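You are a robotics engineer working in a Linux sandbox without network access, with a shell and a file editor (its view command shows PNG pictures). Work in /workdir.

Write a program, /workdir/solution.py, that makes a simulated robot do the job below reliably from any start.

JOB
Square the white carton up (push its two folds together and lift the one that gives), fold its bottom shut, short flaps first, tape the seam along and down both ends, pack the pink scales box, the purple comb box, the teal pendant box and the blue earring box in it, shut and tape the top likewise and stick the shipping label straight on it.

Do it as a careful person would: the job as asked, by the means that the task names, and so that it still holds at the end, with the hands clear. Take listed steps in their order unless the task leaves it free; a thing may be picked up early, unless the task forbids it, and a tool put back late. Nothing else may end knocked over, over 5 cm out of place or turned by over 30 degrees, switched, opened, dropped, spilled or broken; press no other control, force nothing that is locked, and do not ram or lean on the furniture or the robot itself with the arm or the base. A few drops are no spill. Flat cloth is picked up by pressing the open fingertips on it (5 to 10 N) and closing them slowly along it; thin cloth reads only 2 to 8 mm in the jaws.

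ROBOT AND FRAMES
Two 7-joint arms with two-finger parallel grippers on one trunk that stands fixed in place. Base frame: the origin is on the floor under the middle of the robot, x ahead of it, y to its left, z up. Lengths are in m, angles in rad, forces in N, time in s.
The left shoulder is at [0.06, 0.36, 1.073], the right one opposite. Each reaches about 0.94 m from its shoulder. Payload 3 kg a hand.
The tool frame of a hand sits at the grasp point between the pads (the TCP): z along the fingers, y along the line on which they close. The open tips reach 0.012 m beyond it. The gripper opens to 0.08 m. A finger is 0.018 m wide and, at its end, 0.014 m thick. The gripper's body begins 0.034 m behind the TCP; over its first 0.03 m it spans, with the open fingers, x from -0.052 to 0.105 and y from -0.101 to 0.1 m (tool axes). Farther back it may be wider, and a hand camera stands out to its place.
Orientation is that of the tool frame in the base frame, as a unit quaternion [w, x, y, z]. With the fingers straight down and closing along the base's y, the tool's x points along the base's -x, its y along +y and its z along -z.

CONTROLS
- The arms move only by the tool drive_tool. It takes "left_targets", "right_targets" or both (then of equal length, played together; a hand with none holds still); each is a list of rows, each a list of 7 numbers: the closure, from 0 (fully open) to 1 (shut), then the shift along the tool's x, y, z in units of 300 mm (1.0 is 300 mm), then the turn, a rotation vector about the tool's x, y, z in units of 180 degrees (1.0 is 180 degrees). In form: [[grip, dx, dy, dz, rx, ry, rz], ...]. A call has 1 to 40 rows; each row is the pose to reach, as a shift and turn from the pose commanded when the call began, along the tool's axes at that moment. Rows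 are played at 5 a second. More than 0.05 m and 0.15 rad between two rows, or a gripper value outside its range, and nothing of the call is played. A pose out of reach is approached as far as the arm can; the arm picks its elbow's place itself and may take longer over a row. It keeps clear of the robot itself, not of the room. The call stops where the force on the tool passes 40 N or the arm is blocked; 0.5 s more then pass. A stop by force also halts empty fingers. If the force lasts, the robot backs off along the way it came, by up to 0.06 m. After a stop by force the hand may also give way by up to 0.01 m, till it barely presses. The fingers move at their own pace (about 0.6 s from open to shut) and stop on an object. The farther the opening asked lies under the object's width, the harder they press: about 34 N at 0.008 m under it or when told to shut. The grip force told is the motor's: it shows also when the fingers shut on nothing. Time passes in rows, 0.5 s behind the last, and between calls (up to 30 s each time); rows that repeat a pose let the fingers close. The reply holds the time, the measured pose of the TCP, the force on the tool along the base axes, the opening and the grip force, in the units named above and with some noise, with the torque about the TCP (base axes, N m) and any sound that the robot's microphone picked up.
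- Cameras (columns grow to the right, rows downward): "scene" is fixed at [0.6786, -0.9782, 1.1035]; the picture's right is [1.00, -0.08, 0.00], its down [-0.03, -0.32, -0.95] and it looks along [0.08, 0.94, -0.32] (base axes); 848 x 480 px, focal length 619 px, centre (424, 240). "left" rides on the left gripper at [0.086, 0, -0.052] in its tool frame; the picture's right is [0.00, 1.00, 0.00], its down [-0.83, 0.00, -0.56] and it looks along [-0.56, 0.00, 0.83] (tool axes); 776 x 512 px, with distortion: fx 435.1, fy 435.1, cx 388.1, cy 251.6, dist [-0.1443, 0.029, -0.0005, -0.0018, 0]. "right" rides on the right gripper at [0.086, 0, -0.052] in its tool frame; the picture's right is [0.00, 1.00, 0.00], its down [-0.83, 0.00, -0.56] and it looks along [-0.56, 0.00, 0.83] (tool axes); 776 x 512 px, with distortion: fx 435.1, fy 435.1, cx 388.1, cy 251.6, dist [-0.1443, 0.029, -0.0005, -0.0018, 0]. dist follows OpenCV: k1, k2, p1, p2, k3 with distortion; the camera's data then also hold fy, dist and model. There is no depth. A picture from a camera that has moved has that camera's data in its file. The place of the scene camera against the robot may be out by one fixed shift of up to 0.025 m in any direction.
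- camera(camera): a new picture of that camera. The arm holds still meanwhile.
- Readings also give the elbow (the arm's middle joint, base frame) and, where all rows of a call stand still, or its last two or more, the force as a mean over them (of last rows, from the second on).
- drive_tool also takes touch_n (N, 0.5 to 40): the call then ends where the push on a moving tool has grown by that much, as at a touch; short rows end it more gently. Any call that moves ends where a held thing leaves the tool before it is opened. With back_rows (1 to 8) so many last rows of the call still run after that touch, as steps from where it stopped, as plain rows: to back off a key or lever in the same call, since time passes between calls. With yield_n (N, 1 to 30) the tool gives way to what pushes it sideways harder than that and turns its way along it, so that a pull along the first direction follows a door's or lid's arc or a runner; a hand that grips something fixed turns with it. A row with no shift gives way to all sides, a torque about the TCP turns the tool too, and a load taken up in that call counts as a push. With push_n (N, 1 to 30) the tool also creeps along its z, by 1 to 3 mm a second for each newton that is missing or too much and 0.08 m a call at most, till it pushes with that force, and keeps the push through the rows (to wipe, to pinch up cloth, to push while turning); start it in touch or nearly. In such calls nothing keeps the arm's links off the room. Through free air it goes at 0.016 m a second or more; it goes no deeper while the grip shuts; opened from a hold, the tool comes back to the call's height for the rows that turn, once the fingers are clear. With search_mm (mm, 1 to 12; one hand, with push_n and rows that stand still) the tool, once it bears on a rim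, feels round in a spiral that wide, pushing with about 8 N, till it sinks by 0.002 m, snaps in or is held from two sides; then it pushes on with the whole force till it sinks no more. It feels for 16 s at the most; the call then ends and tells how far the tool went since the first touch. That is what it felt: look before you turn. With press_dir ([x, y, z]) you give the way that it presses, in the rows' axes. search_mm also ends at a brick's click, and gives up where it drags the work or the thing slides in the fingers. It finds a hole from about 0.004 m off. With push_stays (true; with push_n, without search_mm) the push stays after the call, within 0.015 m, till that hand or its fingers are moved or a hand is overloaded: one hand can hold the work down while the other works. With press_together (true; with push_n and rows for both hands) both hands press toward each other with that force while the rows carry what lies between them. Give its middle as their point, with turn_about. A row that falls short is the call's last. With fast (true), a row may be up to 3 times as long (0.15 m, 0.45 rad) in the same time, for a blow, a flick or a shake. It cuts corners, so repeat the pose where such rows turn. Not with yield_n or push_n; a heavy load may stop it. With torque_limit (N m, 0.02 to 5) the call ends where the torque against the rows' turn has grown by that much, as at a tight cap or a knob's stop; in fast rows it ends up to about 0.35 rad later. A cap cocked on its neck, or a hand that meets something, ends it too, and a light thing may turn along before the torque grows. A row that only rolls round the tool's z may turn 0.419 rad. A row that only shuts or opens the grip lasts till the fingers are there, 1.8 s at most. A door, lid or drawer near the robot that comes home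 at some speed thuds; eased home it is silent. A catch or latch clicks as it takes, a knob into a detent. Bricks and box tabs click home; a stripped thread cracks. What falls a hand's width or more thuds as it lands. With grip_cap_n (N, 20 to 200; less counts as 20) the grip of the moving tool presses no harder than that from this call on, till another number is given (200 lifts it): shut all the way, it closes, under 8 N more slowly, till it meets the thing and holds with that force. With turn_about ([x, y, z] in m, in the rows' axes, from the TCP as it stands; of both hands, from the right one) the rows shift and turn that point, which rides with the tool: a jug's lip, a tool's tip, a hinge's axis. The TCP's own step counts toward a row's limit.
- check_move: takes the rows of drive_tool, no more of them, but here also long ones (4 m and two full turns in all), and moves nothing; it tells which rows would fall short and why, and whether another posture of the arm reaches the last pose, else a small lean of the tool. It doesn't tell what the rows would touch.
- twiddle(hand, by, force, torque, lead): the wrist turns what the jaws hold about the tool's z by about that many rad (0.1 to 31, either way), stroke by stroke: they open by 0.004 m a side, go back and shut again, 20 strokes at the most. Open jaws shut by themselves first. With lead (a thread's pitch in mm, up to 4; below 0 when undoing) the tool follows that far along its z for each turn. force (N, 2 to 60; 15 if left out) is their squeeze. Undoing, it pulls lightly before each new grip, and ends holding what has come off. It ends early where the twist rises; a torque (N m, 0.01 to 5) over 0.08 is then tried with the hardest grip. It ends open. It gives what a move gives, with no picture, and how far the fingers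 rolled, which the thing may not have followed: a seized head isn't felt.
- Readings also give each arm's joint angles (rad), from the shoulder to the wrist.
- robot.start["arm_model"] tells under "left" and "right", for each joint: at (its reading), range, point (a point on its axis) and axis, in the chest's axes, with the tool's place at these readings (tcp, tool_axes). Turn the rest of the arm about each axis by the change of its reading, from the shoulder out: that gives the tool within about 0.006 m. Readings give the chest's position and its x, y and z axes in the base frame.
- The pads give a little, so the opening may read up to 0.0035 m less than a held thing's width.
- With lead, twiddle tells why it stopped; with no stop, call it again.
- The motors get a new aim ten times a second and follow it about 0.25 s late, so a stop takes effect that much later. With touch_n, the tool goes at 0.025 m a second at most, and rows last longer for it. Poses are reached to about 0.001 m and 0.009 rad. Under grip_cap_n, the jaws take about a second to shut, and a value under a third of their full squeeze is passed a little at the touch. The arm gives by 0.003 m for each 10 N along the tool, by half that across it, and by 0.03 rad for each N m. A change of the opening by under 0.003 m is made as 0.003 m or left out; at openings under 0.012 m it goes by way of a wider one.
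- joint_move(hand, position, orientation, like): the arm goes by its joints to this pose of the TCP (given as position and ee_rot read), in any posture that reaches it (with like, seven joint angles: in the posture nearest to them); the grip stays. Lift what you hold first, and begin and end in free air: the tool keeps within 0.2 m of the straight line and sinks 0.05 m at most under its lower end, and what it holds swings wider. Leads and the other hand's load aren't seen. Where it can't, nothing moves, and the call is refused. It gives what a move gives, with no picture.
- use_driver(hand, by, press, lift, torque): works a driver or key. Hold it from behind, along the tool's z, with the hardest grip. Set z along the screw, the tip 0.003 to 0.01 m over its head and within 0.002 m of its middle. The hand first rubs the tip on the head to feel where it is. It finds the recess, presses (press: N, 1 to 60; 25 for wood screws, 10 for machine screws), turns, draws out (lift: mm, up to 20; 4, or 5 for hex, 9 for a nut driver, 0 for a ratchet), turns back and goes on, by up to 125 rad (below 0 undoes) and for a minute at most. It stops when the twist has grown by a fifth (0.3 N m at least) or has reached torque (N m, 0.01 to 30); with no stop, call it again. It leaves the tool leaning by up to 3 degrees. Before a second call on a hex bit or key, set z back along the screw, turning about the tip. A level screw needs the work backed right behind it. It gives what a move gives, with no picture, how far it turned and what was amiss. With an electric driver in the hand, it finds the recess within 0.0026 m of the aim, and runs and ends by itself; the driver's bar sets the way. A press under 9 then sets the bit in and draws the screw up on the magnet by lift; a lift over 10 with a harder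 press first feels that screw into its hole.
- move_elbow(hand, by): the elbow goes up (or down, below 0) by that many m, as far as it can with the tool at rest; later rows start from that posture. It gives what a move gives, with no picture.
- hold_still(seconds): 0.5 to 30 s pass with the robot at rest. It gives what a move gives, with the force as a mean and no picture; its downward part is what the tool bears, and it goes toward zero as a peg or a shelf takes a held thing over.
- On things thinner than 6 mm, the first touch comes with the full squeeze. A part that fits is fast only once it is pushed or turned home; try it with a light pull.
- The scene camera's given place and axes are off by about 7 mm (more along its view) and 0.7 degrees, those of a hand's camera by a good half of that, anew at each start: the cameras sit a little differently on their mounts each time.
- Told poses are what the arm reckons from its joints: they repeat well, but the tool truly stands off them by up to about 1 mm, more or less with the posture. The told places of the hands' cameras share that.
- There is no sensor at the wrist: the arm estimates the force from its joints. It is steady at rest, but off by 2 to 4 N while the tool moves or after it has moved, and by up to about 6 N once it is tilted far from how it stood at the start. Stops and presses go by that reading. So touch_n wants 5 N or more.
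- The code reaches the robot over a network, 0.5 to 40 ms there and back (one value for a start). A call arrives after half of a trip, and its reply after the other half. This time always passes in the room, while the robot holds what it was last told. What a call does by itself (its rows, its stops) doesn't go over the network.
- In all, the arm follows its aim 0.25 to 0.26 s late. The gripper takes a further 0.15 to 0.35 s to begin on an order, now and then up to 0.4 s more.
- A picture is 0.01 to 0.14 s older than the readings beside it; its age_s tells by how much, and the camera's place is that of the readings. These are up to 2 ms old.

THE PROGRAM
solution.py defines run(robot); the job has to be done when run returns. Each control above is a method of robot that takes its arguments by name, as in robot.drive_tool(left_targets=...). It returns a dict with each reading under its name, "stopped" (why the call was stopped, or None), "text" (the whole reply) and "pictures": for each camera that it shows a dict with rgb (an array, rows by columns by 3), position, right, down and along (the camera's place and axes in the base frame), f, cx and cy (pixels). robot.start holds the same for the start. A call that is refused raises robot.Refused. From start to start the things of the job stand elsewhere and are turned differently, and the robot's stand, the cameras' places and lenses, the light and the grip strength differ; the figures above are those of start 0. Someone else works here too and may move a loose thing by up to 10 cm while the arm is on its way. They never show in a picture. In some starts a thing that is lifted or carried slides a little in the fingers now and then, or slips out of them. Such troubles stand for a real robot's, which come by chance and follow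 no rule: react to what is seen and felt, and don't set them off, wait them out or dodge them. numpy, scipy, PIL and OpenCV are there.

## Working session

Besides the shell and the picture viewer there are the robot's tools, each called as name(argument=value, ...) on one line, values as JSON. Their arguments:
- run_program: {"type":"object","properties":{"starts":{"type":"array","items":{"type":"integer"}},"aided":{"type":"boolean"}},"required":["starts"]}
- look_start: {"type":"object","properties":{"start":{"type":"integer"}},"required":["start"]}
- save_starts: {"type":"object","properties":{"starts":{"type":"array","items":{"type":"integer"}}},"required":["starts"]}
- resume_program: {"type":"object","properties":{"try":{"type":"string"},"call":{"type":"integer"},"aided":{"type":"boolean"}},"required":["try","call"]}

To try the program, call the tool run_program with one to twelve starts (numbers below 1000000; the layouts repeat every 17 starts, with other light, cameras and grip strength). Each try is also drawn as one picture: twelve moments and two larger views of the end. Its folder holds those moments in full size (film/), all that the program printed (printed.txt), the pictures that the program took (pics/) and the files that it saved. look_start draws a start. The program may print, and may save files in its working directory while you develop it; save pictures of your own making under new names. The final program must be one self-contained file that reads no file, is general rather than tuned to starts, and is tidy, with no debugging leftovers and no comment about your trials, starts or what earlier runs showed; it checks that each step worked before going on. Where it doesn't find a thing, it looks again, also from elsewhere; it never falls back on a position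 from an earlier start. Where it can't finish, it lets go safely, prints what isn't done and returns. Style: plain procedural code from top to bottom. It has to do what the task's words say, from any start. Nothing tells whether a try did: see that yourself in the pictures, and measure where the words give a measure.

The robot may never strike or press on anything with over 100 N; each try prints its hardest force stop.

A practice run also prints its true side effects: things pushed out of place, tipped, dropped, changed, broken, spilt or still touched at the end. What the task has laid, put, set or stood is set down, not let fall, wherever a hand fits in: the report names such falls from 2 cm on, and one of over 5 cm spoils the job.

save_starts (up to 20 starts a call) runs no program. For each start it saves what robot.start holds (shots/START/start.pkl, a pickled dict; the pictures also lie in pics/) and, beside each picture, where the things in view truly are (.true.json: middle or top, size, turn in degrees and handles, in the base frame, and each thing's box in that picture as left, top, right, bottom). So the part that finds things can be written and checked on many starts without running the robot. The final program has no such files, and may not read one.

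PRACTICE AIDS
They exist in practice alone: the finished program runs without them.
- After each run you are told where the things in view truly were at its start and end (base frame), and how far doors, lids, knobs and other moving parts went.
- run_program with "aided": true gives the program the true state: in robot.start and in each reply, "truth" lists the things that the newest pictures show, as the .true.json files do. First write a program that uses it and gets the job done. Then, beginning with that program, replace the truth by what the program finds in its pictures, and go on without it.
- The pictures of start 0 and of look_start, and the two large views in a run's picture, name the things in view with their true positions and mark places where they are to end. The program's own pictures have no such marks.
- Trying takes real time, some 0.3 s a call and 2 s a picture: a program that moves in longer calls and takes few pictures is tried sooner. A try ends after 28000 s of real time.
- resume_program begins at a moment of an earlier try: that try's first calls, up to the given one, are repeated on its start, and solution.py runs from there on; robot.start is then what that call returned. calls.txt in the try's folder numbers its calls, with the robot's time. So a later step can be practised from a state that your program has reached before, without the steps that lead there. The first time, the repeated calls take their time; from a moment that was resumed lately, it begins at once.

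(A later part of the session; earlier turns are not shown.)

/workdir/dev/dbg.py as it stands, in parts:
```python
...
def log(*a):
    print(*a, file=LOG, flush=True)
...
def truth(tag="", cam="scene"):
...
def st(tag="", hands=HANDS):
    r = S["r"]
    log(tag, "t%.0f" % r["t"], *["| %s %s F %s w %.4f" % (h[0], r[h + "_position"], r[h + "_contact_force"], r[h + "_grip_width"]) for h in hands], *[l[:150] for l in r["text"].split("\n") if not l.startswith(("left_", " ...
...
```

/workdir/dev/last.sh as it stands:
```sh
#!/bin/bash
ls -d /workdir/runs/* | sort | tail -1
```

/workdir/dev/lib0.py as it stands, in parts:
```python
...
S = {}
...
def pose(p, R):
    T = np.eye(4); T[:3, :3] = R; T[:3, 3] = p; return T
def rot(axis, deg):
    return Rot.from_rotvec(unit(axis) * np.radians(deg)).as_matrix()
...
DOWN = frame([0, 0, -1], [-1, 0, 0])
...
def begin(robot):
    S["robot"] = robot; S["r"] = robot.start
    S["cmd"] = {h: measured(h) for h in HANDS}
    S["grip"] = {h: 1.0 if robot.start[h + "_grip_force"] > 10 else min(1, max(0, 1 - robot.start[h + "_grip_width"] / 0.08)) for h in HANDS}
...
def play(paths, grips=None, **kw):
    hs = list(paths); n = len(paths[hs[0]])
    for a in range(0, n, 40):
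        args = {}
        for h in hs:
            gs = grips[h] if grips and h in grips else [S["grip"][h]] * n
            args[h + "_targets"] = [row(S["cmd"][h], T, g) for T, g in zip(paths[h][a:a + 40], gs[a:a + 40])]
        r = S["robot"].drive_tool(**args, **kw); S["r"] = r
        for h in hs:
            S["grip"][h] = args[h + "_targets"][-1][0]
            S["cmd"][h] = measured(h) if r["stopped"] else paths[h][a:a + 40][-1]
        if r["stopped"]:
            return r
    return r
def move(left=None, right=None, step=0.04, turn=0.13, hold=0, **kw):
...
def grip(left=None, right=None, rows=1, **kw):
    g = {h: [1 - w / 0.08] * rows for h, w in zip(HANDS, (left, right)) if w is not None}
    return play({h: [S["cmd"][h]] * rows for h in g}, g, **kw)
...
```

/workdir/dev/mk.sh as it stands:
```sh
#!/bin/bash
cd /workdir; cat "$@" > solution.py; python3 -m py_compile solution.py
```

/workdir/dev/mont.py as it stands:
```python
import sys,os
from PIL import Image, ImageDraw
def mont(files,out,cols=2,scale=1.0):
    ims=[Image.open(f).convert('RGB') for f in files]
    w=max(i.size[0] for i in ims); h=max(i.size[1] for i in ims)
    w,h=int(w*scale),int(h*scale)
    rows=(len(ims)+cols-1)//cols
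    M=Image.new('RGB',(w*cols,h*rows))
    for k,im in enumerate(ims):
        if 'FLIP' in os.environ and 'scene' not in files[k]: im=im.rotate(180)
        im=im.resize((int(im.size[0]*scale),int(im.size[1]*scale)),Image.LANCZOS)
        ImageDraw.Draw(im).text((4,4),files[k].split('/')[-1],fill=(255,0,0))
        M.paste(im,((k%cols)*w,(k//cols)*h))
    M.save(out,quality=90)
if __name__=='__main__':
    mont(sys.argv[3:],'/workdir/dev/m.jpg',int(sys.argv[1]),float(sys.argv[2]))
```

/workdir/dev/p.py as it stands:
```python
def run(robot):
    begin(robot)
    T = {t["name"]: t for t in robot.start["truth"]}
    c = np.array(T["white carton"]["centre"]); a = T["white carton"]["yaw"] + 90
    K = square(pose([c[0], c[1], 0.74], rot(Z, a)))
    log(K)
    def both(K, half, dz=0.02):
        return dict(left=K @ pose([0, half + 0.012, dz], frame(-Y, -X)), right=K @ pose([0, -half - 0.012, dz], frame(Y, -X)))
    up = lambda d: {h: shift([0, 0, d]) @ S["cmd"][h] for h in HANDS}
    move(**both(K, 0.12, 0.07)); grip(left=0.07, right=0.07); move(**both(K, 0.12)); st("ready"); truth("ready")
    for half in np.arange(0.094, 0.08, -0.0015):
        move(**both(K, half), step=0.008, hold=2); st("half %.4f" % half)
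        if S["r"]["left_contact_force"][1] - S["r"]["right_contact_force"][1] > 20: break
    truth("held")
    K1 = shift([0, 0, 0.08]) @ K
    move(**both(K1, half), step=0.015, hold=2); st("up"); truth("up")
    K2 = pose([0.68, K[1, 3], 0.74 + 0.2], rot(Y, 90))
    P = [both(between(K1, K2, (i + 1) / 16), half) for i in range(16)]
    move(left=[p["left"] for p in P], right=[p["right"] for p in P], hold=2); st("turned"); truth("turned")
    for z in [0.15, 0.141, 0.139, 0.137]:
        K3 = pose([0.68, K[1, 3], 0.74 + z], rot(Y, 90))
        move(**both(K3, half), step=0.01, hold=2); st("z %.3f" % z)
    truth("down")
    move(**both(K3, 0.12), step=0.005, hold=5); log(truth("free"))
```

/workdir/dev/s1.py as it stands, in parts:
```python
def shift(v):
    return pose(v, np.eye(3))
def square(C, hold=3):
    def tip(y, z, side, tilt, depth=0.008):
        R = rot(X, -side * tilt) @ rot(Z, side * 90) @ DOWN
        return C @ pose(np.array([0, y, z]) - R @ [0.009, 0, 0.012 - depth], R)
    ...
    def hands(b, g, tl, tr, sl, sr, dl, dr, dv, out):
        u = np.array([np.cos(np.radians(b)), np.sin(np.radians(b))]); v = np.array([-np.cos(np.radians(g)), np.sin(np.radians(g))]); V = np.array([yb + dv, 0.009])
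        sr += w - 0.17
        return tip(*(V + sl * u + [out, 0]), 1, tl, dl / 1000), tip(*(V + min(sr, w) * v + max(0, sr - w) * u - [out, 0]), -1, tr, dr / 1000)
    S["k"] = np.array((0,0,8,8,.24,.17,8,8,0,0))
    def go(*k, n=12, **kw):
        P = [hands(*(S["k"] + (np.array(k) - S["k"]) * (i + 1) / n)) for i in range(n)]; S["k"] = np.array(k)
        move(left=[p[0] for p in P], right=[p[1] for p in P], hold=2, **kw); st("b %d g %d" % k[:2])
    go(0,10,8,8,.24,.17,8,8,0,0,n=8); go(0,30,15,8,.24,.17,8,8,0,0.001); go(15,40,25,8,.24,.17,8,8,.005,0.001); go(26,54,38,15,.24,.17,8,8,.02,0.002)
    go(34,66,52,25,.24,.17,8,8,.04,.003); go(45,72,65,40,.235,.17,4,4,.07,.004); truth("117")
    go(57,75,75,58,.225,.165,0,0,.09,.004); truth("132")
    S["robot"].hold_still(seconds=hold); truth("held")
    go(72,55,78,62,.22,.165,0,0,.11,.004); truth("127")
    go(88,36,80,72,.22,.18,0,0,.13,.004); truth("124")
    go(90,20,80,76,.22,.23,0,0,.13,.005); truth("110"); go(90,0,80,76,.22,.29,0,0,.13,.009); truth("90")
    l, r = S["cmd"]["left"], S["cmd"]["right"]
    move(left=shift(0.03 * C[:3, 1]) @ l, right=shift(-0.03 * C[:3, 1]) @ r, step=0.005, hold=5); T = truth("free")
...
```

```bash
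cd /workdir && d=$(dev/last.sh) && cut -c1-260 $d/log.txt | head -40 && python3 dev/mont.py 3 0.6 $d/v00[2-9]*.png $d/v01*.png; cat $d/calls.txt | sed 's/drive_tool/d/;s/ s / /' | tr '\n' ';'
```

```text
d 0.019 t14 | l [0.7256, 0.065, 0.7532] F [-0.6, 10.1, 4.6] w 0.0500 | r [0.725, -0.3653, 0.7533] F [0.3, -10.0, 2.7] w 0.0500
b 0 g 10 t16 | l [0.7258, 0.0655, 0.7532] F [-0.2, 11.2, 4.8] w 0.0498 | r [0.7252, -0.3639, 0.7794] F [-1.1, -12.2, 1.1] w 0.0500
b 0 g 30 t19 | l [0.7263, 0.0674, 0.7538] F [0.1, 12.8, 5.8] w 0.0498 | r [0.7254, -0.3429, 0.8334] F [0.0, -7.5, 2.9] w 0.0500
b 15 g 40 t23 | l [0.7253, 0.0618, 0.8102] F [-1.3, 6.9, -0.7] w 0.0501 | r [0.7254, -0.3227, 0.8587] F [0.2, -10.1, 6.2] w 0.0501
b 26 g 54 t26 | l [0.7248, 0.0588, 0.8515] F [-0.6, 4.4, -1.6] w 0.0500 | r [0.7251, -0.2761, 0.8814] F [0.2, -3.3, 0.5] w 0.0500
b 34 g 66 t29 | l [0.725, 0.0622, 0.8782] F [-2.2, 4.0, 0.1] w 0.0500 | r [0.725, -0.2275, 0.8965] F [0.4, -2.0, 0.9] w 0.0500
b 45 g 72 t33 | l [0.7245, 0.063, 0.9106] F [-1.1, 5.0, -1.0] w 0.0500 | r [0.7252, -0.1852, 0.9034] F [-0.1, -2.4, 0.0] w 0.0500
  #1 117 [0.724, -0.036, 0.827] yaw -90.0 tilt 45 Bw=60.6 fb=0.0 ft=0.1 lb=0.0 lt=0.0 lw=119.4 rb=-0.0 rt=-0.0 rw=119.4 
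b 57 g 75 t36 | l [0.7244, 0.0423, 0.9324] F [-2.2, 6.2, 1.2] w 0.0500 | r [0.7255, -0.1587, 0.8994] F [0.3, -2.6, 0.4] w 0.0500
  #2 132 [0.723, -0.042, 0.839] yaw -90.0 tilt 55 Bw=45.0 fb=0.0 ft=0.1 lb=0.0 lt=0.0 lw=135.0 rb=-0.0 rt=-0.0 rw=135.0 
  #3 held [0.723, -0.042, 0.839] yaw -90.0 tilt 55 Bw=45.0 fb=0.0 ft=0.1 lb=0.0 lt=0.0 lw=135.0 rb=-0.0 rt=-0.0 rw=135.0 
b 72 g 55 t43 | l [0.7248, 0.007, 0.9521] F [-0.7, 6.6, 1.5] w 0.0500 | r [0.7248, -0.188, 0.875] F [-0.4, -2.8, 1.3] w 0.0500
  #4 127 [0.724, -0.059, 0.849] yaw -90.0 tilt 65 Bw=48.1 fb=0.0 ft=0.1 lb=0.0 lt=0.0 lw=131.9 rb=-0.0 rt=-0.0 rw=131.9 
b 88 g 36 t47 | l [0.7253, -0.0333, 0.9615] F [-2.0, 4.9, -1.1] w 0.0500 | r [0.7251, -0.2076, 0.8498] F [-0.2, -2.0, 0.8] w 0.0500
  #5 124 [0.724, -0.072, 0.859] yaw -90.0 tilt 78 Bw=50.5 fb=0.0 ft=0.1 lb=0.0 lt=0.0 lw=129.5 rb=-0.0 rt=-0.0 rw=129.5 
b 90 g 20 t50 | l [0.7246, -0.0397, 0.9621] F [-2.2, 5.7, 0.7] w 0.0500 | r [0.7247, -0.2299, 0.8584] F [-0.7, -1.2, -0.7] w 0.0500
  #6 110 [0.724, -0.073, 0.861] yaw -90.0 tilt 81 Bw=53.9 fb=0.0 ft=0.1 lb=0.0 lt=0.0 lw=126.1 rb=-0.0 rt=-0.0 rw=126.1 
b 90 g 0 t54 | l [0.7253, -0.0369, 0.962] F [-3.3, 4.0, 0.2] w 0.0500 | r [0.7248, -0.2443, 0.863] F [0.3, -2.4, 0.0] w 0.0500
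  #7 90 [0.725, -0.079, 0.862] yaw -90.0 tilt 76 Bw=58.1 fb=0.0 ft=0.1 lb=0.0 lt=0.0 lw=121.9 rb=-0.0 rt=-0.0 rw=121.9 
  #8 free [0.724, -0.084, 0.86] yaw -90.0 tilt 78 Bb=0.0 Bt=0.0 Bw=102.1 fb=0.0 ft=0.1 lb=0.1 lt=0.1 lw=77.9 rw=77.9 
[[ 1.      0.      0.      0.725 ]
 [ 0.      1.      0.     -0.14  ]
 [ 0.      0.      1.      0.8635]
 [ 0.      0.      0.      1.    ]]
ready t62 | l [0.7245, -0.0076, 0.8832] F [-2.4, 4.5, -0.1] w 0.0700 | r [0.7247, -0.272, 0.8835] F [0.4, -2.3, 1.2] w 0.0700
  #9 ready [0.724, -0.076, 0.858] yaw -90.0 tilt 74 Bb=0.0 Bt=0.0 Bw=106.1 fb=0.0 ft=0.1 lb=0.1 lt=0.1 lw=73.9 rw=73.9 
half 0.0940 t64 | l [0.7262, -0.0297, 0.8846] F [-2.3, 11.9, 3.5] w 0.0704 | r [0.7263, -0.2531, 0.8862] F [-0.9, -12.0, 7.5] w 0.0692
  #10 held [0.726, -0.062, 0.86] yaw -90.0 tilt 76 Bb=0.0 Bt=0.0 Bw=104.0 fb=0.0 ft=0.1 lb=0.1 lt=0.1 lw=76.0 rw=76.0 
up t67 | l [0.7249, -0.0335, 0.9633] F [-1.6, 3.5, 0.4] w 0.0700 | r [0.7249, -0.2458, 0.9639] F [-0.9, -2.7, 0.6] w 0.0700
  #11 up [0.724, -0.058, 0.863] yaw -90.0 tilt 85 Bb=0.0 Bt=0.0 Bw=94.8 fb=0.0 ft=0.1 lb=0.1 lt=0.1 lw=85.2 rw=85.2 
turned t71 | l [0.6995, -0.0334, 0.9401] F [-2.8, 3.6, -0.6] w 0.0700 | r [0.7001, -0.2458, 0.9396] F [-0.9, -1.9, 0.6] w 0.0700
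  #12 turned [0.724, -0.058, 0.863] yaw -90.0 tilt 85 Bb=0.0 Bt=0.0 Bw=94.8 fb=0.0 ft=0.1 lb=0.1 lt=0.1 lw=85.2 rw=85.2 
z 0.150 t73 | l [0.6996, -0.0339, 0.8896] F [-1.0, 3.8, 1.1] w 0.0700 | r [0.7, -0.2454, 0.8897] F [0.7, -2.6, 0.3] w 0.0700
z 0.141 t74 | l [0.6996, -0.0337, 0.8806] F [-2.9, 3.9, 1.0] w 0.0700 | r [0.6999, -0.2456, 0.8807] F [0.1, -2.9, 1.4] w 0.0700
z 0.139 t76 | l [0.6998, -0.0337, 0.8789] F [-2.7, 4.0, 1.0] w 0.0700 | r [0.6998, -0.2455, 0.8791] F [-0.7, -2.4, 1.5] w 0.0700
z 0.137 t77 | l [0.6997, -0.0337, 0.8769] F [-3.4, 3.5, 0.7] w 0.0700 | r [0.7002, -0.2455, 0.8767] F [-0.9, -2.9, 1.8] w 0.0700
  #13 down [0.724, -0.058, 0.863] yaw -90.0 tilt 85 Bb=0.0 Bt=0.0 Bw=95.0 fb=0.0 ft=0.1 lb=0.1 lw=85.0 rb=0.0 rw=85.0 
  #14 free [0.724, -0.058, 0.863] yaw -90.0 tilt 85 Bb=0.0 Bt=0.0 Bw=95.0 fb=0.0 ft=0.1 lb=0.1 lw=85.0 rb=0.0 rw=85.0 
{'white carton': {'name': 'white carton', 'centre': [0.724, -0.058, 0.863], 'size': [0.24, 0.101, 0.004], 'yaw': -90.0, 'tilt': 85, 'foot_top_z': [0.743, 0.982]}, 'pink scales box': {'name': 'pink scales box', 'centre': [0.586, 0.123, 0.756], 'size': [0.1, 0.0
1 1.2 d;2 4.9 d;3 6.7 d;4 7.8 d;5 8.9 d;6 10.1 d;7 11.2 d;8 12.4 d;9 13.5 d;10 16.1 d;11 19.4 d;12 22.8 d;13 26.1 d;14 29.4 d;15 32.8 d;16 32.8 camera;17 36.2 d;18 36.2 camera;19 39.8 hold_still;20 39.9 camera;21 43.2 d;22 43.3 camera;23 46.6 d;24 46.7 camera;25 50.0 d;26 50.1 camera;27 53.5 d;28 53.5 camera;29 56.2 d;30 56.3 camera;31 59.5 d;32 60.6 d;33 62.3 d;34 62.3 camera;35 64.1 d;36 64.1 camera;37 67.1 d;38 67.1 camera;39 71.3 d;40 71.3 camera;41 73.3 d;42 74.4 d;43 75.6 d;44 76.7 d;45 76.8 camera;46 79.5 d;47 79.6 camera;
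```

View /workdir/dev/m.jpg

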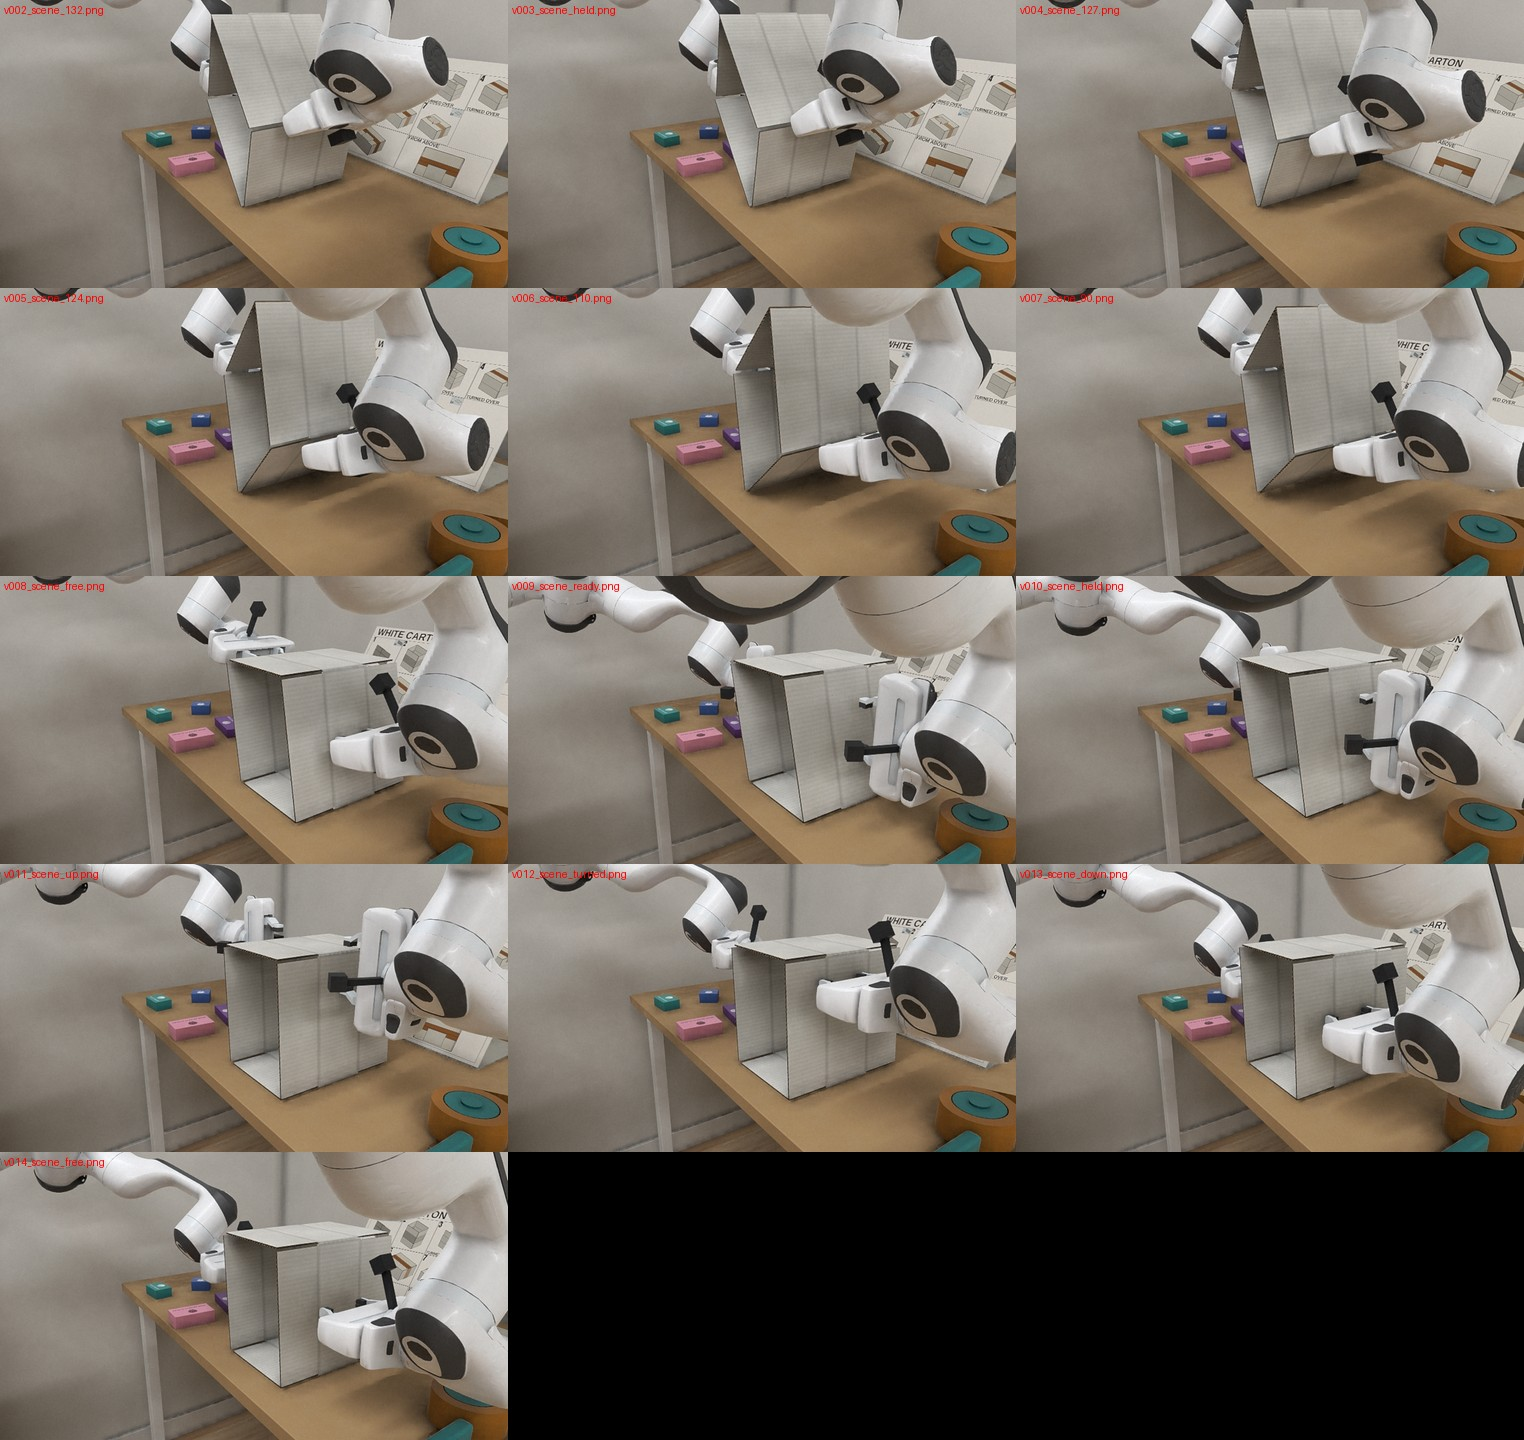

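```bash
cd /workdir && python3 - <<'E'
s=open('dev/s1.py').read()
i=s.index("    go(0,10,")
s=s[:i]+'''    go(0,10,8,8,.24,.17,8,8,0,0,n=8); go(0,30,15,8,.24,.17,8,8,0,0.002); go(15,40,25,8,.24,.17,8,8,.015,0.003); go(26,54,38,15,.24,.17,8,8,.05,0.002)
    go(34,66,52,25,.24,.17,8,8,.09,.003); go(45,72,65,40,.235,.17,4,4,.13,.004); truth("117")
    go(57,75,75,58,.225,.165,0,0,.13,.004); truth("132")
    S["robot"].hold_still(seconds=hold)
    go(42,50,72,45,.225,.165,0,0,.13,.004); truth("92")
    def roll(b, tl, tr, half=0.0):
        u = np.array([np.cos(np.radians(b)), np.sin(np.radians(b))]); n = np.array([-u[1], u[0]]); V = np.array([yb + 0.13, 0.009])
        l = V + 0.225 * u + [0.004, 0]
        return tip(*l, 1, tl, 0), tip(*(l + (0.1775 + half) * n), -1, tr, 0)
    r = S["cmd"]["right"]
    move(right=[C @ shift([0, -0.04, 0]) @ np.linalg.inv(C) @ r, C @ shift([0, -0.05, 0.08]) @ np.linalg.inv(C) @ r, roll(42, 72, 42, 0.04)[1]]); truth("lean")
    move(right=roll(42, 72, 42, -0.003)[1], step=0.005, hold=2); st("grasp"); truth("grasp")
    for b0, b1 in [(42, 66), (66, 90)]:
        P = [roll(b, 72 + (b - 42) / 48 * 13, 42 + (b - 42) / 48 * 43, -0.003) for b in np.linspace(b0, b1, 13)[1:]]
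        move(left=[p[0] for p in P], right=[p[1] for p in P], hold=2); st("roll"); truth("roll")
    l, r = S["cmd"]["left"], S["cmd"]["right"]
    move(left=shift(0.03 * C[:3, 1]) @ l, right=shift(-0.03 * C[:3, 1]) @ r, step=0.005, hold=5); T = truth("free")
    return C @ shift([0, yb + 0.134 - 0.0885, 0.1235])
'''
open('dev/s1.py','w').write(s)
s=open('dev/p.py').read()
i=s.index("    for half in"); j=s.index('    K1 =')
s=s[:i]+'''    half = 0.086
    move(**both(K, 0.096), step=0.008); move(**both(shift([0, 0, 0.006]) @ K, half), step=0.002, hold=2); st("squeezed"); truth("held")
'''+s[j:]
s=s.replace('log(truth("free"))','truth("free")')
open('dev/p.py','w').write(s)
E
dev/mk.sh dev/lib0.py dev/dbg.py dev/s1.py dev/p.py
```

```text
(no output)
```

run_program(starts=[9], aided=true)

```text
start 9: the program ran to its end; ended at 82 s after 49 calls; force stops 0; side effects: none; picture: runs/016_start9/film.png
truly, at the start (base frame, m): white carton middle [0.725, -0.065, 0.742], turned -90.0 degrees; pink scales box middle [0.586, 0.123, 0.756], turned 176.0 degrees; white carton inside top [0.68, -0.065, 0.828], turned -90.0 degrees; purple comb box middle [0.718, 0.169, 0.752], turned 80.0 degrees; teal pendant box middle [0.59, 0.364, 0.754], turned -85.0 degrees; blue earring box middle [0.723, 0.354, 0.755], turned 147.0 degrees; shipping label middle [0.83, 0.17, 0.815], turned -90.0 degrees; white carton back bottom flap middle [0.631, -0.235, 0.752], turned to 0.0 degrees (shut 90.0, open 0.0); white carton right bottom flap middle [0.635, -0.27, 0.745], turned to -0.0 degrees (shut 90.0, open 0.0); white carton front bottom flap middle [0.631, -0.065, 0.742], turned to 0.0 degrees (shut 90.0, open 0.0); white carton left bottom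 flap middle [0.635, -0.03, 0.749], turned to 0.0 degrees (shut 90.0, open 0.0); white carton back wall middle [0.725, -0.235, 0.752], turned to 178.0 degrees (shut 90.0, open 0.0); white carton right wall middle [0.725, -0.271, 0.745], turned to 2.0 degrees (shut 90.0, open 0.0); white carton left wall middle [0.725, -0.03, 0.749], turned to 2.0 degrees (shut 90.0, open 0.0); white carton back top flap middle [0.819, -0.235, 0.752], turned to 0.0 degrees (shut 90.0, open 0.0); white carton right top flap middle [0.815, -0.27, 0.745], turned to -0.0 degrees (shut 90.0, open 0.0)
truly, at the end (base frame, m): white carton middle [0.68, -0.056, 0.876], turned 180.0 degrees; pink scales box middle [0.586, 0.123, 0.756], turned 176.0 degrees; purple comb box middle [0.718, 0.169, 0.752], turned 80.0 degrees; teal pendant box middle [0.59, 0.364, 0.754], turned -85.0 degrees; blue earring box middle [0.723, 0.354, 0.755], turned 147.0 degrees; shipping label middle [0.83, 0.17, 0.815], turned -90.0 degrees; white carton back wall middle [0.676, -0.23, 0.876], turned to 91.2 degrees (shut 90.0, open 0.0); white carton front bottom flap middle [0.68, -0.056, 0.97], turned to 0.0 degrees (shut 90.0, open 0.0); white carton front top flap middle [0.68, -0.056, 0.783], turned to 0.2 degrees (shut 90.0, open 0.0); white carton back bottom flap middle [0.676, -0.23, 0.97], turned to 0.0 degrees (shut 90.0, open 0.0); white carton back top flap middle [0.676, -0.23, 0.783], turned to 0.1 degrees (shut 90.0, open 0.0); white carton left wall middle [0.8, -0.144, 0.876], turned to 88.8 degrees (shut 90.0, open 0.0); white carton left bottom flap middle [0.8, -0.144, 0.966], turned to -0.0 degrees (shut 90.0, open 0.0); white carton left top flap middle [0.8, -0.144, 0.787], turned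 to 0.0 degrees (shut 90.0, open 0.0); white carton right wall middle [0.557, -0.143, 0.876], turned to 88.8 degrees (shut 90.0, open 0.0); white carton right bottom flap middle [0.557, -0.142, 0.966], turned to 0.1 degrees (shut 90.0, open 0.0)
truly, parts that move: white carton back bottom flap turns from 90 (shut) to 0 (open) degrees: 0 at the start, 0 to 0 on the way, 0 at the end; white carton right bottom flap turns from 90 (shut) to 0 (open) degrees: -0 at the start, -0 to 0.1 on the way, 0.1 at the end; white carton front bottom flap turns from 90 (shut) to 0 (open) degrees: 0 at the start, 0 to 0 on the way, 0 at the end; white carton left bottom flap turns from 90 (shut) to 0 (open) degrees: 0 at the start, 0 to 0 on the way, -0 at the end; white carton back wall turns from 90 (shut) to 0 (open) degrees: 178 at the start, 51.6 to 178 on the way, 91.2 at the end; white carton right wall turns from 90 (shut) to 0 (open) degrees: 2 at the start, 2 to 128.4 on the way, 88.8 at the end; white carton left wall turns from 90 (shut) to 0 (open) degrees: 2 at the start, 2 to 128.4 on the way, 88.8 at the end; white carton back top flap turns from 90 (shut) to 0 (open) degrees: 0 at the start, 0 to 0.1 on the way, 0.1 at the end
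```

```bash
cd /workdir && d=$(dev/last.sh) && cut -c1-200 $d/log.txt | sed 's/[a-zB][bt]=-\?0\.[01] //g' | tail -n +7 | head -40 && python3 dev/mont.py 3 0.5 $d/v00[4-8]*.png $d/v01[0-9]*.png; cat $d/calls.txt | sed 's/drive_tool/d/;s/ s / /' | tail -n 22| tr '\n' ';'
```

```text
b 45 g 72 t33 | l [0.725, 0.1233, 0.9102] F [-1.0, 5.0, -1.3] w 0.0500 | r [0.7256, -0.1252, 0.9032] F [-0.1, -2.5, -0.1] w 0.0500
  #1 117 [0.724, 0.024, 0.827] yaw -90.0 tilt 45 Bw=60.7 lw=119.3 rw=119.3 
b 57 g 75 t36 | l [0.7246, 0.0825, 0.9318] F [-1.9, 4.5, 0.1] w 0.0500 | r [0.7252, -0.1184, 0.8994] F [-0.2, -1.7, -0.1] w 0.0500
  #2 132 [0.724, 0.026, 0.854] yaw -90.0 tilt 64 Bw=51.6 lw=128.4 rw=128.4 
b 42 g 50 t43 | l [0.7246, 0.127, 0.8946] F [-0.7, 3.8, -0.8] w 0.0500 | r [0.7257, -0.1788, 0.871] F [-0.1, -2.0, 0.6] w 0.0500
  #3 92 [0.724, 0.037, 0.826] yaw -90.0 tilt 45 Bw=87.2 lw=92.8 rw=92.8 
  #4 lean [0.723, 0.021, 0.836] yaw -90.0 tilt 52 Bw=128.5 lw=51.5 
grasp t49 | l [0.7246, 0.1268, 0.8947] F [-1.9, 3.0, 0.0] w 0.0500 | r [0.7254, -0.0189, 1.0319] F [-0.6, -0.7, -0.1] w 0.0500
  #5 grasp [0.723, 0.021, 0.836] yaw -90.0 tilt 52 Bw=128.5 lw=51.5 
roll t52 | l [0.7248, 0.0497, 0.9478] F [-2.0, 4.7, 0.2] w 0.0500 | r [0.7247, -0.1378, 1.0224] F [0.1, -2.2, -0.2] w 0.0500
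  #6 roll [0.723, -0.007, 0.854] yaw -90.0 tilt 68 Bw=112.3 lw=67.7 
roll t56 | l [0.725, -0.0409, 0.966] F [-3.1, 7.6, 0.3] w 0.0500 | r [0.7256, -0.2444, 0.967] F [1.0, -5.3, 2.8] w 0.0500
  #7 roll [0.724, -0.054, 0.864] yaw 90.0 tilt 91 Bw=89.3 lw=90.7 rw=90.7 
  #8 free [0.724, -0.039, 0.863] yaw -90.0 tilt 84 Bw=96.5 lw=83.5 rw=83.5 
[[ 1.      0.      0.      0.725 ]
 [ 0.      1.      0.     -0.1435]
 [ 0.      0.      1.      0.8635]
 [ 0.      0.      0.      1.    ]]
ready t64 | l [0.7249, -0.011, 0.8839] F [-2.8, 5.3, 0.5] w 0.0700 | r [0.7247, -0.2756, 0.8841] F [-0.3, -1.3, 1.0] w 0.0700
  #9 ready [0.72, -0.036, 0.862] yaw -89.0 tilt 82 Bw=98.0 lw=82.0 rw=82.0 
squeezed t67 | l [0.7257, -0.042, 0.889] F [-3.1, 10.6, -0.3] w 0.0699 | r [0.7253, -0.2443, 0.8887] F [0.3, -7.9, -0.4] w 0.0699
  #10 held [0.721, -0.056, 0.865] yaw -84.0 tilt 90 Bw=90.5 lw=89.5 rw=89.5 
up t69 | l [0.7267, -0.0422, 0.963] F [-1.7, 9.4, -0.7] w 0.0699 | r [0.7249, -0.2442, 0.9625] F [-0.5, -8.4, 1.0] w 0.0699
  #11 up [0.722, -0.057, 0.939] yaw -86.0 tilt 90 Bw=90.6 lw=89.4 rw=89.4 
turned t73 | l [0.7012, -0.042, 0.9387] F [-1.1, 9.0, 0.3] w 0.0700 | r [0.7006, -0.2442, 0.9397] F [0.6, -7.6, 0.1] w 0.0700
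  #12 turned [0.677, -0.056, 0.943] yaw -180.0 tilt 90 Bw=90.3 lw=89.7 rw=89.7 
z 0.150 t75 | l [0.701, -0.0423, 0.8892] F [-2.6, 9.5, -1.7] w 0.0700 | r [0.7001, -0.2446, 0.8895] F [-0.5, -7.3, 0.2] w 0.0700
z 0.141 t76 | l [0.7009, -0.0414, 0.8799] F [-1.6, 9.2, -0.6] w 0.0700 | r [0.7, -0.244, 0.8809] F [-0.3, -8.3, 0.2] w 0.0700
z 0.139 t78 | l [0.7007, -0.0422, 0.8786] F [-2.2, 8.9, -1.2] w 0.0700 | r [0.7006, -0.2447, 0.8792] F [-0.3, -8.2, 0.5] w 0.0700
z 0.137 t79 | l [0.7006, -0.0423, 0.8761] F [-3.0, 9.6, -0.8] w 0.0700 | r [0.7007, -0.2442, 0.8768] F [-0.3, -7.4, 0.4] w 0.0700
  #13 down [0.677, -0.056, 0.881] yaw -180.0 tilt 91 Bw=90.2 lw=89.8 rw=89.8 
  #14 free [0.68, -0.056, 0.876] yaw 180.0 tilt 90 Bw=91.2 ft=0.2 lw=88.8 rw=88.8 
28 55.5 d;29 55.5 camera;30 58.3 d;31 58.3 camera;32 61.5 d;33 62.7 d;34 63.6 d;35 63.6 camera;36 65.0 d;37 67.1 d;38 67.2 camera;39 69.1 d;40 69.2 camera;41 73.3 d;42 73.4 camera;43 75.3 d;44 76.5 d;45 77.6 d;46 78.8 d;47 78.8 camera;48 81.8 d;49 81.8 camera;
```

View /workdir/dev/m.jpg

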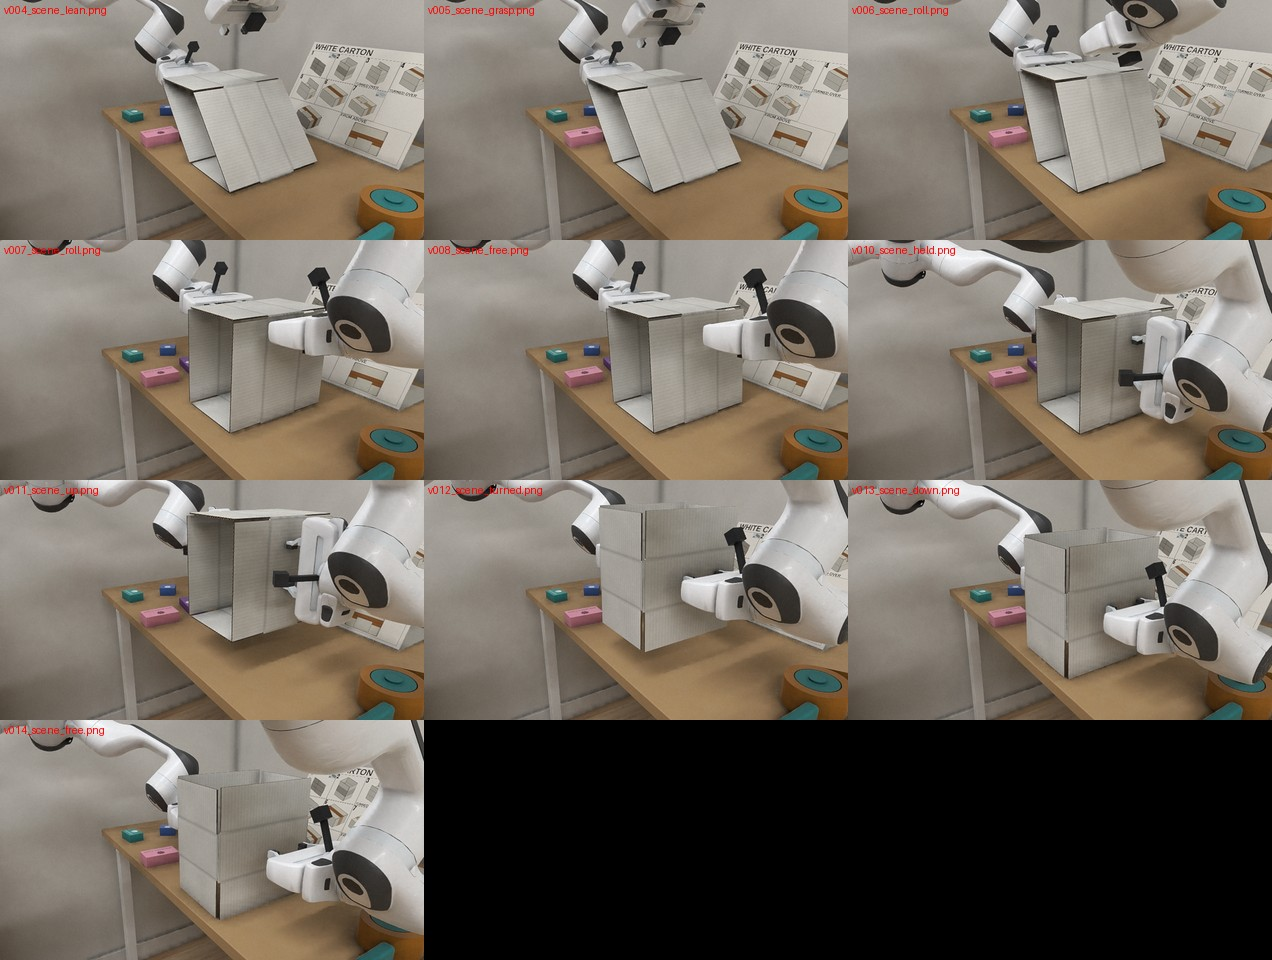

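```bash
cd /workdir && cp dev/p.py dev/p_flip.py && sed -i 's/"%s=%s" % (\(.*\), t\["now"\]) for k, t in sorted(T.items()) if "now" in t)/"%s=%s" % (\1, t["now"]) for k, t in sorted(T.items()) if "now" in t and abs(t["now"]) > 0.4 and k.split()[2:4] not in (["back", "wall"], ["right", "wall"]))/' dev/dbg.py && cat > dev/p.py <<'E'
def shift(v):
    return pose(v, np.eye(3))
def run(robot):
    begin(robot)
    K = pose([0.678, -0.143, 0.9265], np.eye(3))
    R = rot(Z, -90) @ DOWN
    move(left=shift([0, 0.05, 0.1]) @ S["cmd"]["left"], right=shift([0, -0.05, 0.1]) @ S["cmd"]["right"])
    move(right=K @ pose([0.15, -0.1, 0.16], R)); grip(right=0)
    def tip(phi, r=0.065):
        a = np.radians(phi)
        p = np.array([0.1218 - r * np.sin(a) + 0.002 * np.cos(a), -0.028, r * np.cos(a) + 0.002 * np.sin(a)])
        return K @ pose(p + [0.014, 0, 0.012], R)
    move(right=shift([0.02, 0, 0.08]) @ tip(0)); move(right=shift([0.02, 0, 0]) @ tip(0), hold=3); st("0", ["right"])
    for a in (15, 30, 60, 90):
        move(right=[tip(p) for p in np.linspace(a - (15 if a < 40 else 30), a, 7)], hold=3); st("%d" % a, ["right"]); truth("%d" % a)
    move(right=[tip(p) for p in np.linspace(90, 0, 15)], hold=3); truth("back")
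    robot.hold_still(seconds=10); truth("later")
    move(right=[tip(p) for p in np.linspace(0, 110, 20)], hold=3); st("110", ["right"]); truth("110")
    move(right=[tip(p) for p in np.linspace(110, 130, 6)], hold=3); st("130", ["right"]); truth("130")
    move(right=[tip(p) for p in np.linspace(130, 0, 20)], hold=3); truth("back")
    robot.hold_still(seconds=20); truth("later")
E
dev/mk.sh dev/lib0.py dev/dbg.py dev/p.py; cat > dev/show.sh <<'E'
#!/bin/bash
# show.sh cols scale glob : log of last run + montage
cd /workdir; d=$(dev/last.sh); echo $d; cut -c1-${W:-200} $d/log.txt | tail -n ${N:-60}; grep -a -A12 Traceback $d/printed.txt | tail -8
[ -n "$3" ] && python3 dev/mont.py $1 $2 $(for g in ${@:3}; do ls $d/$g*.png; done); true
E
chmod +x dev/show.sh
```

```text
(no output)
```

resume_program(try="016_start9", call=48, aided=true)

```text
start 9: the program ran to its end; ended at 139 s after 25 calls; force stops 5, the hardest at 92 N; side effects: parcel left bottom is still touched; parcel back bottom is still touched; picture: runs/017_start9/film.png
truly, at the start (base frame, m): white carton middle [0.725, -0.065, 0.742], turned -90.0 degrees; pink scales box middle [0.586, 0.123, 0.756], turned 176.0 degrees; white carton inside top [0.68, -0.065, 0.828], turned -90.0 degrees; purple comb box middle [0.718, 0.169, 0.752], turned 80.0 degrees; teal pendant box middle [0.59, 0.364, 0.754], turned -85.0 degrees; blue earring box middle [0.723, 0.354, 0.755], turned 147.0 degrees; shipping label middle [0.83, 0.17, 0.815], turned -90.0 degrees; white carton back bottom flap middle [0.631, -0.235, 0.752], turned to 0.0 degrees (shut 90.0, open 0.0); white carton right bottom flap middle [0.635, -0.27, 0.745], turned to -0.0 degrees (shut 90.0, open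 0.0); white carton front bottom flap middle [0.631, -0.065, 0.742], turned to 0.0 degrees (shut 90.0, open 0.0); white carton left bottom flap middle [0.635, -0.03, 0.749], turned to 0.0 degrees (shut 90.0, open 0.0); white carton back wall middle [0.725, -0.235, 0.752], turned to 178.0 degrees (shut 90.0, open 0.0); white carton right wall middle [0.725, -0.271, 0.745], turned to 2.0 degrees (shut 90.0, open 0.0); white carton left wall middle [0.725, -0.03, 0.749], turned to 2.0 degrees (shut 90.0, open 0.0); white carton back top flap middle [0.819, -0.235, 0.752], turned to 0.0 degrees (shut 90.0, open 0.0); white carton right top flap middle [0.815, -0.27, 0.745], turned to -0.0 degrees (shut 90.0, open 0.0)
truly, at the end (base frame, m): white carton middle [0.633, -0.001, 0.886], turned -171.0 degrees; pink scales box middle [0.586, 0.123, 0.756], turned 176.0 degrees; purple comb box middle [0.718, 0.169, 0.752], turned 80.0 degrees; teal pendant box middle [0.59, 0.364, 0.754], turned -85.0 degrees; blue earring box middle [0.723, 0.354, 0.755], turned 147.0 degrees; shipping label middle [0.83, 0.17, 0.815], turned -90.0 degrees; white carton front bottom flap middle [0.634, -0.006, 0.98], turned to -0.1 degrees (shut 90.0, open 0.0); white carton left bottom flap middle [0.737, -0.072, 0.971], turned to 1.0 degrees (shut 90.0, open 0.0); white carton left wall middle [0.737, -0.067, 0.881], turned to 69.4 degrees (shut 90.0, open 0.0); white carton back bottom flap middle [0.606, -0.205, 0.957], turned to -43.2 degrees (shut 90.0, open 0.0); white carton back wall middle [0.601, -0.171, 0.876], turned to 110.6 degrees (shut 90.0, open 0.0); white carton left top flap middle [0.737, -0.062, 0.791], turned to -1.2 degrees (shut 90.0, open 0.0); white carton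 front top flap middle [0.632, 0.004, 0.792], turned to 0.7 degrees (shut 90.0, open 0.0); white carton back top flap middle [0.601, -0.17, 0.783], turned to -5.8 degrees (shut 90.0, open 0.0); white carton right bottom flap middle [0.498, -0.11, 0.971], turned to 0.1 degrees (shut 90.0, open 0.0); white carton right wall middle [0.497, -0.105, 0.881], turned to 69.4 degrees (shut 90.0, open 0.0)
truly, parts that move: white carton back bottom flap turns from 90 (shut) to 0 (open) degrees: 0 at the start, -43.3 to 0 on the way, -43.2 at the end; white carton right bottom flap turns from 90 (shut) to 0 (open) degrees: -0 at the start, -0 to 0.1 on the way, 0.1 at the end; white carton front bottom flap turns from 90 (shut) to 0 (open) degrees: 0 at the start, -0.1 to 0 on the way, -0.1 at the end; white carton left bottom flap turns from 90 (shut) to 0 (open) degrees: 0 at the start, 0 to 1.3 on the way, 1 at the end; white carton back wall turns from 90 (shut) to 0 (open) degrees: 178 at the start, 51.6 to 178 on the way, 110.6 at the end; white carton right wall turns from 90 (shut) to 0 (open) degrees: 2 at the start, 2 to 128.4 on the way, 69.4 at the end; white carton left wall turns from 90 (shut) to 0 (open) degrees: 2 at the start, 2 to 128.4 on the way, 69.4 at the end; white carton back top flap turns from 90 (shut) to 0 (open) degrees: 0 at the start, -7.1 to 0.1 on the way, -5.8 at the end
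```

```bash
cd /workdir && set -f && dev/show.sh 3 0.5 v00
```

```text
/workdir/runs/017_start9
0 t90 | r [0.8251, -0.2356, 1.0036] F [0.5, 0.4, 2.0] w 0.0000
15 t93 | r [0.7884, -0.2349, 1.0023] F [1.2, -0.4, 2.5] w 0.0000
  #1 15 [0.681, -0.057, 0.876] yaw 180.0 tilt 90 lw=81.6 
30 t96 | r [0.7724, -0.2345, 0.9958] F [0.4, 0.1, 1.2] w 0.0000
  #2 30 [0.679, -0.058, 0.876] yaw 179.0 tilt 90 lw=76.2 
60 t98 | r [0.7519, -0.2346, 0.995] F [9.7, 0.4, 33.4] w 0.0000
  #3 60 [0.669, -0.06, 0.876] yaw 178.0 tilt 90 lw=73.1 
90 t99 | r [0.7519, -0.2348, 0.9943] F [0.3, 0.8, 1.6] w 0.0000 stops so far: 1, the hardest at 46 N stopped in row 3 (right hand): the force on the tool passed its limit at 46 N (the readings are fro
  #4 90 [0.667, -0.06, 0.876] yaw 178.0 tilt 90 lw=72.8 
  #5 back [0.66, -0.021, 0.876] yaw -178.0 tilt 90 Bt=-7.1 ft=0.6 lt=-0.9 lw=70.6 
  #6 later [0.66, -0.021, 0.876] yaw -178.0 tilt 90 Bt=-7.0 ft=0.6 lt=-0.9 lw=70.6 
110 t116 | r [0.7546, -0.1726, 0.978] F [1.6, 0.9, 8.4] w 0.0000 stops so far: 3, the hardest at 59 N stopped in row 18 (right hand): the force on the tool passed its limit at 44 N (the readings are f
  #7 110 [0.649, -0.023, 0.876] yaw -177.0 tilt 90 Bt=-5.6 ft=0.5 lb=1.3 lt=-1.2 lw=70.6 
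130 t117 | r [0.7551, -0.1705, 0.978] F [0.0, 0.9, 8.9] w 0.0000 stops so far: 4, the hardest at 59 N stopped in row 3 (right hand): the force on the tool passed its limit at 56 N (the readings are fr
  #8 130 [0.648, -0.017, 0.878] yaw -177.0 tilt 90 Bb=-2.3 Bt=-5.9 ft=0.9 lb=1.3 lt=-1.3 lw=70.7 
  #9 back [0.634, -0.001, 0.886] yaw -171.0 tilt 93 Bb=-43.3 Bt=-5.8 ft=0.7 lb=1.0 lt=-1.2 lw=69.0 
  #10 later [0.633, -0.001, 0.886] yaw -171.0 tilt 93 Bb=-43.2 Bt=-5.8 ft=0.7 lb=1.0 lt=-1.2 lw=69.4 
```

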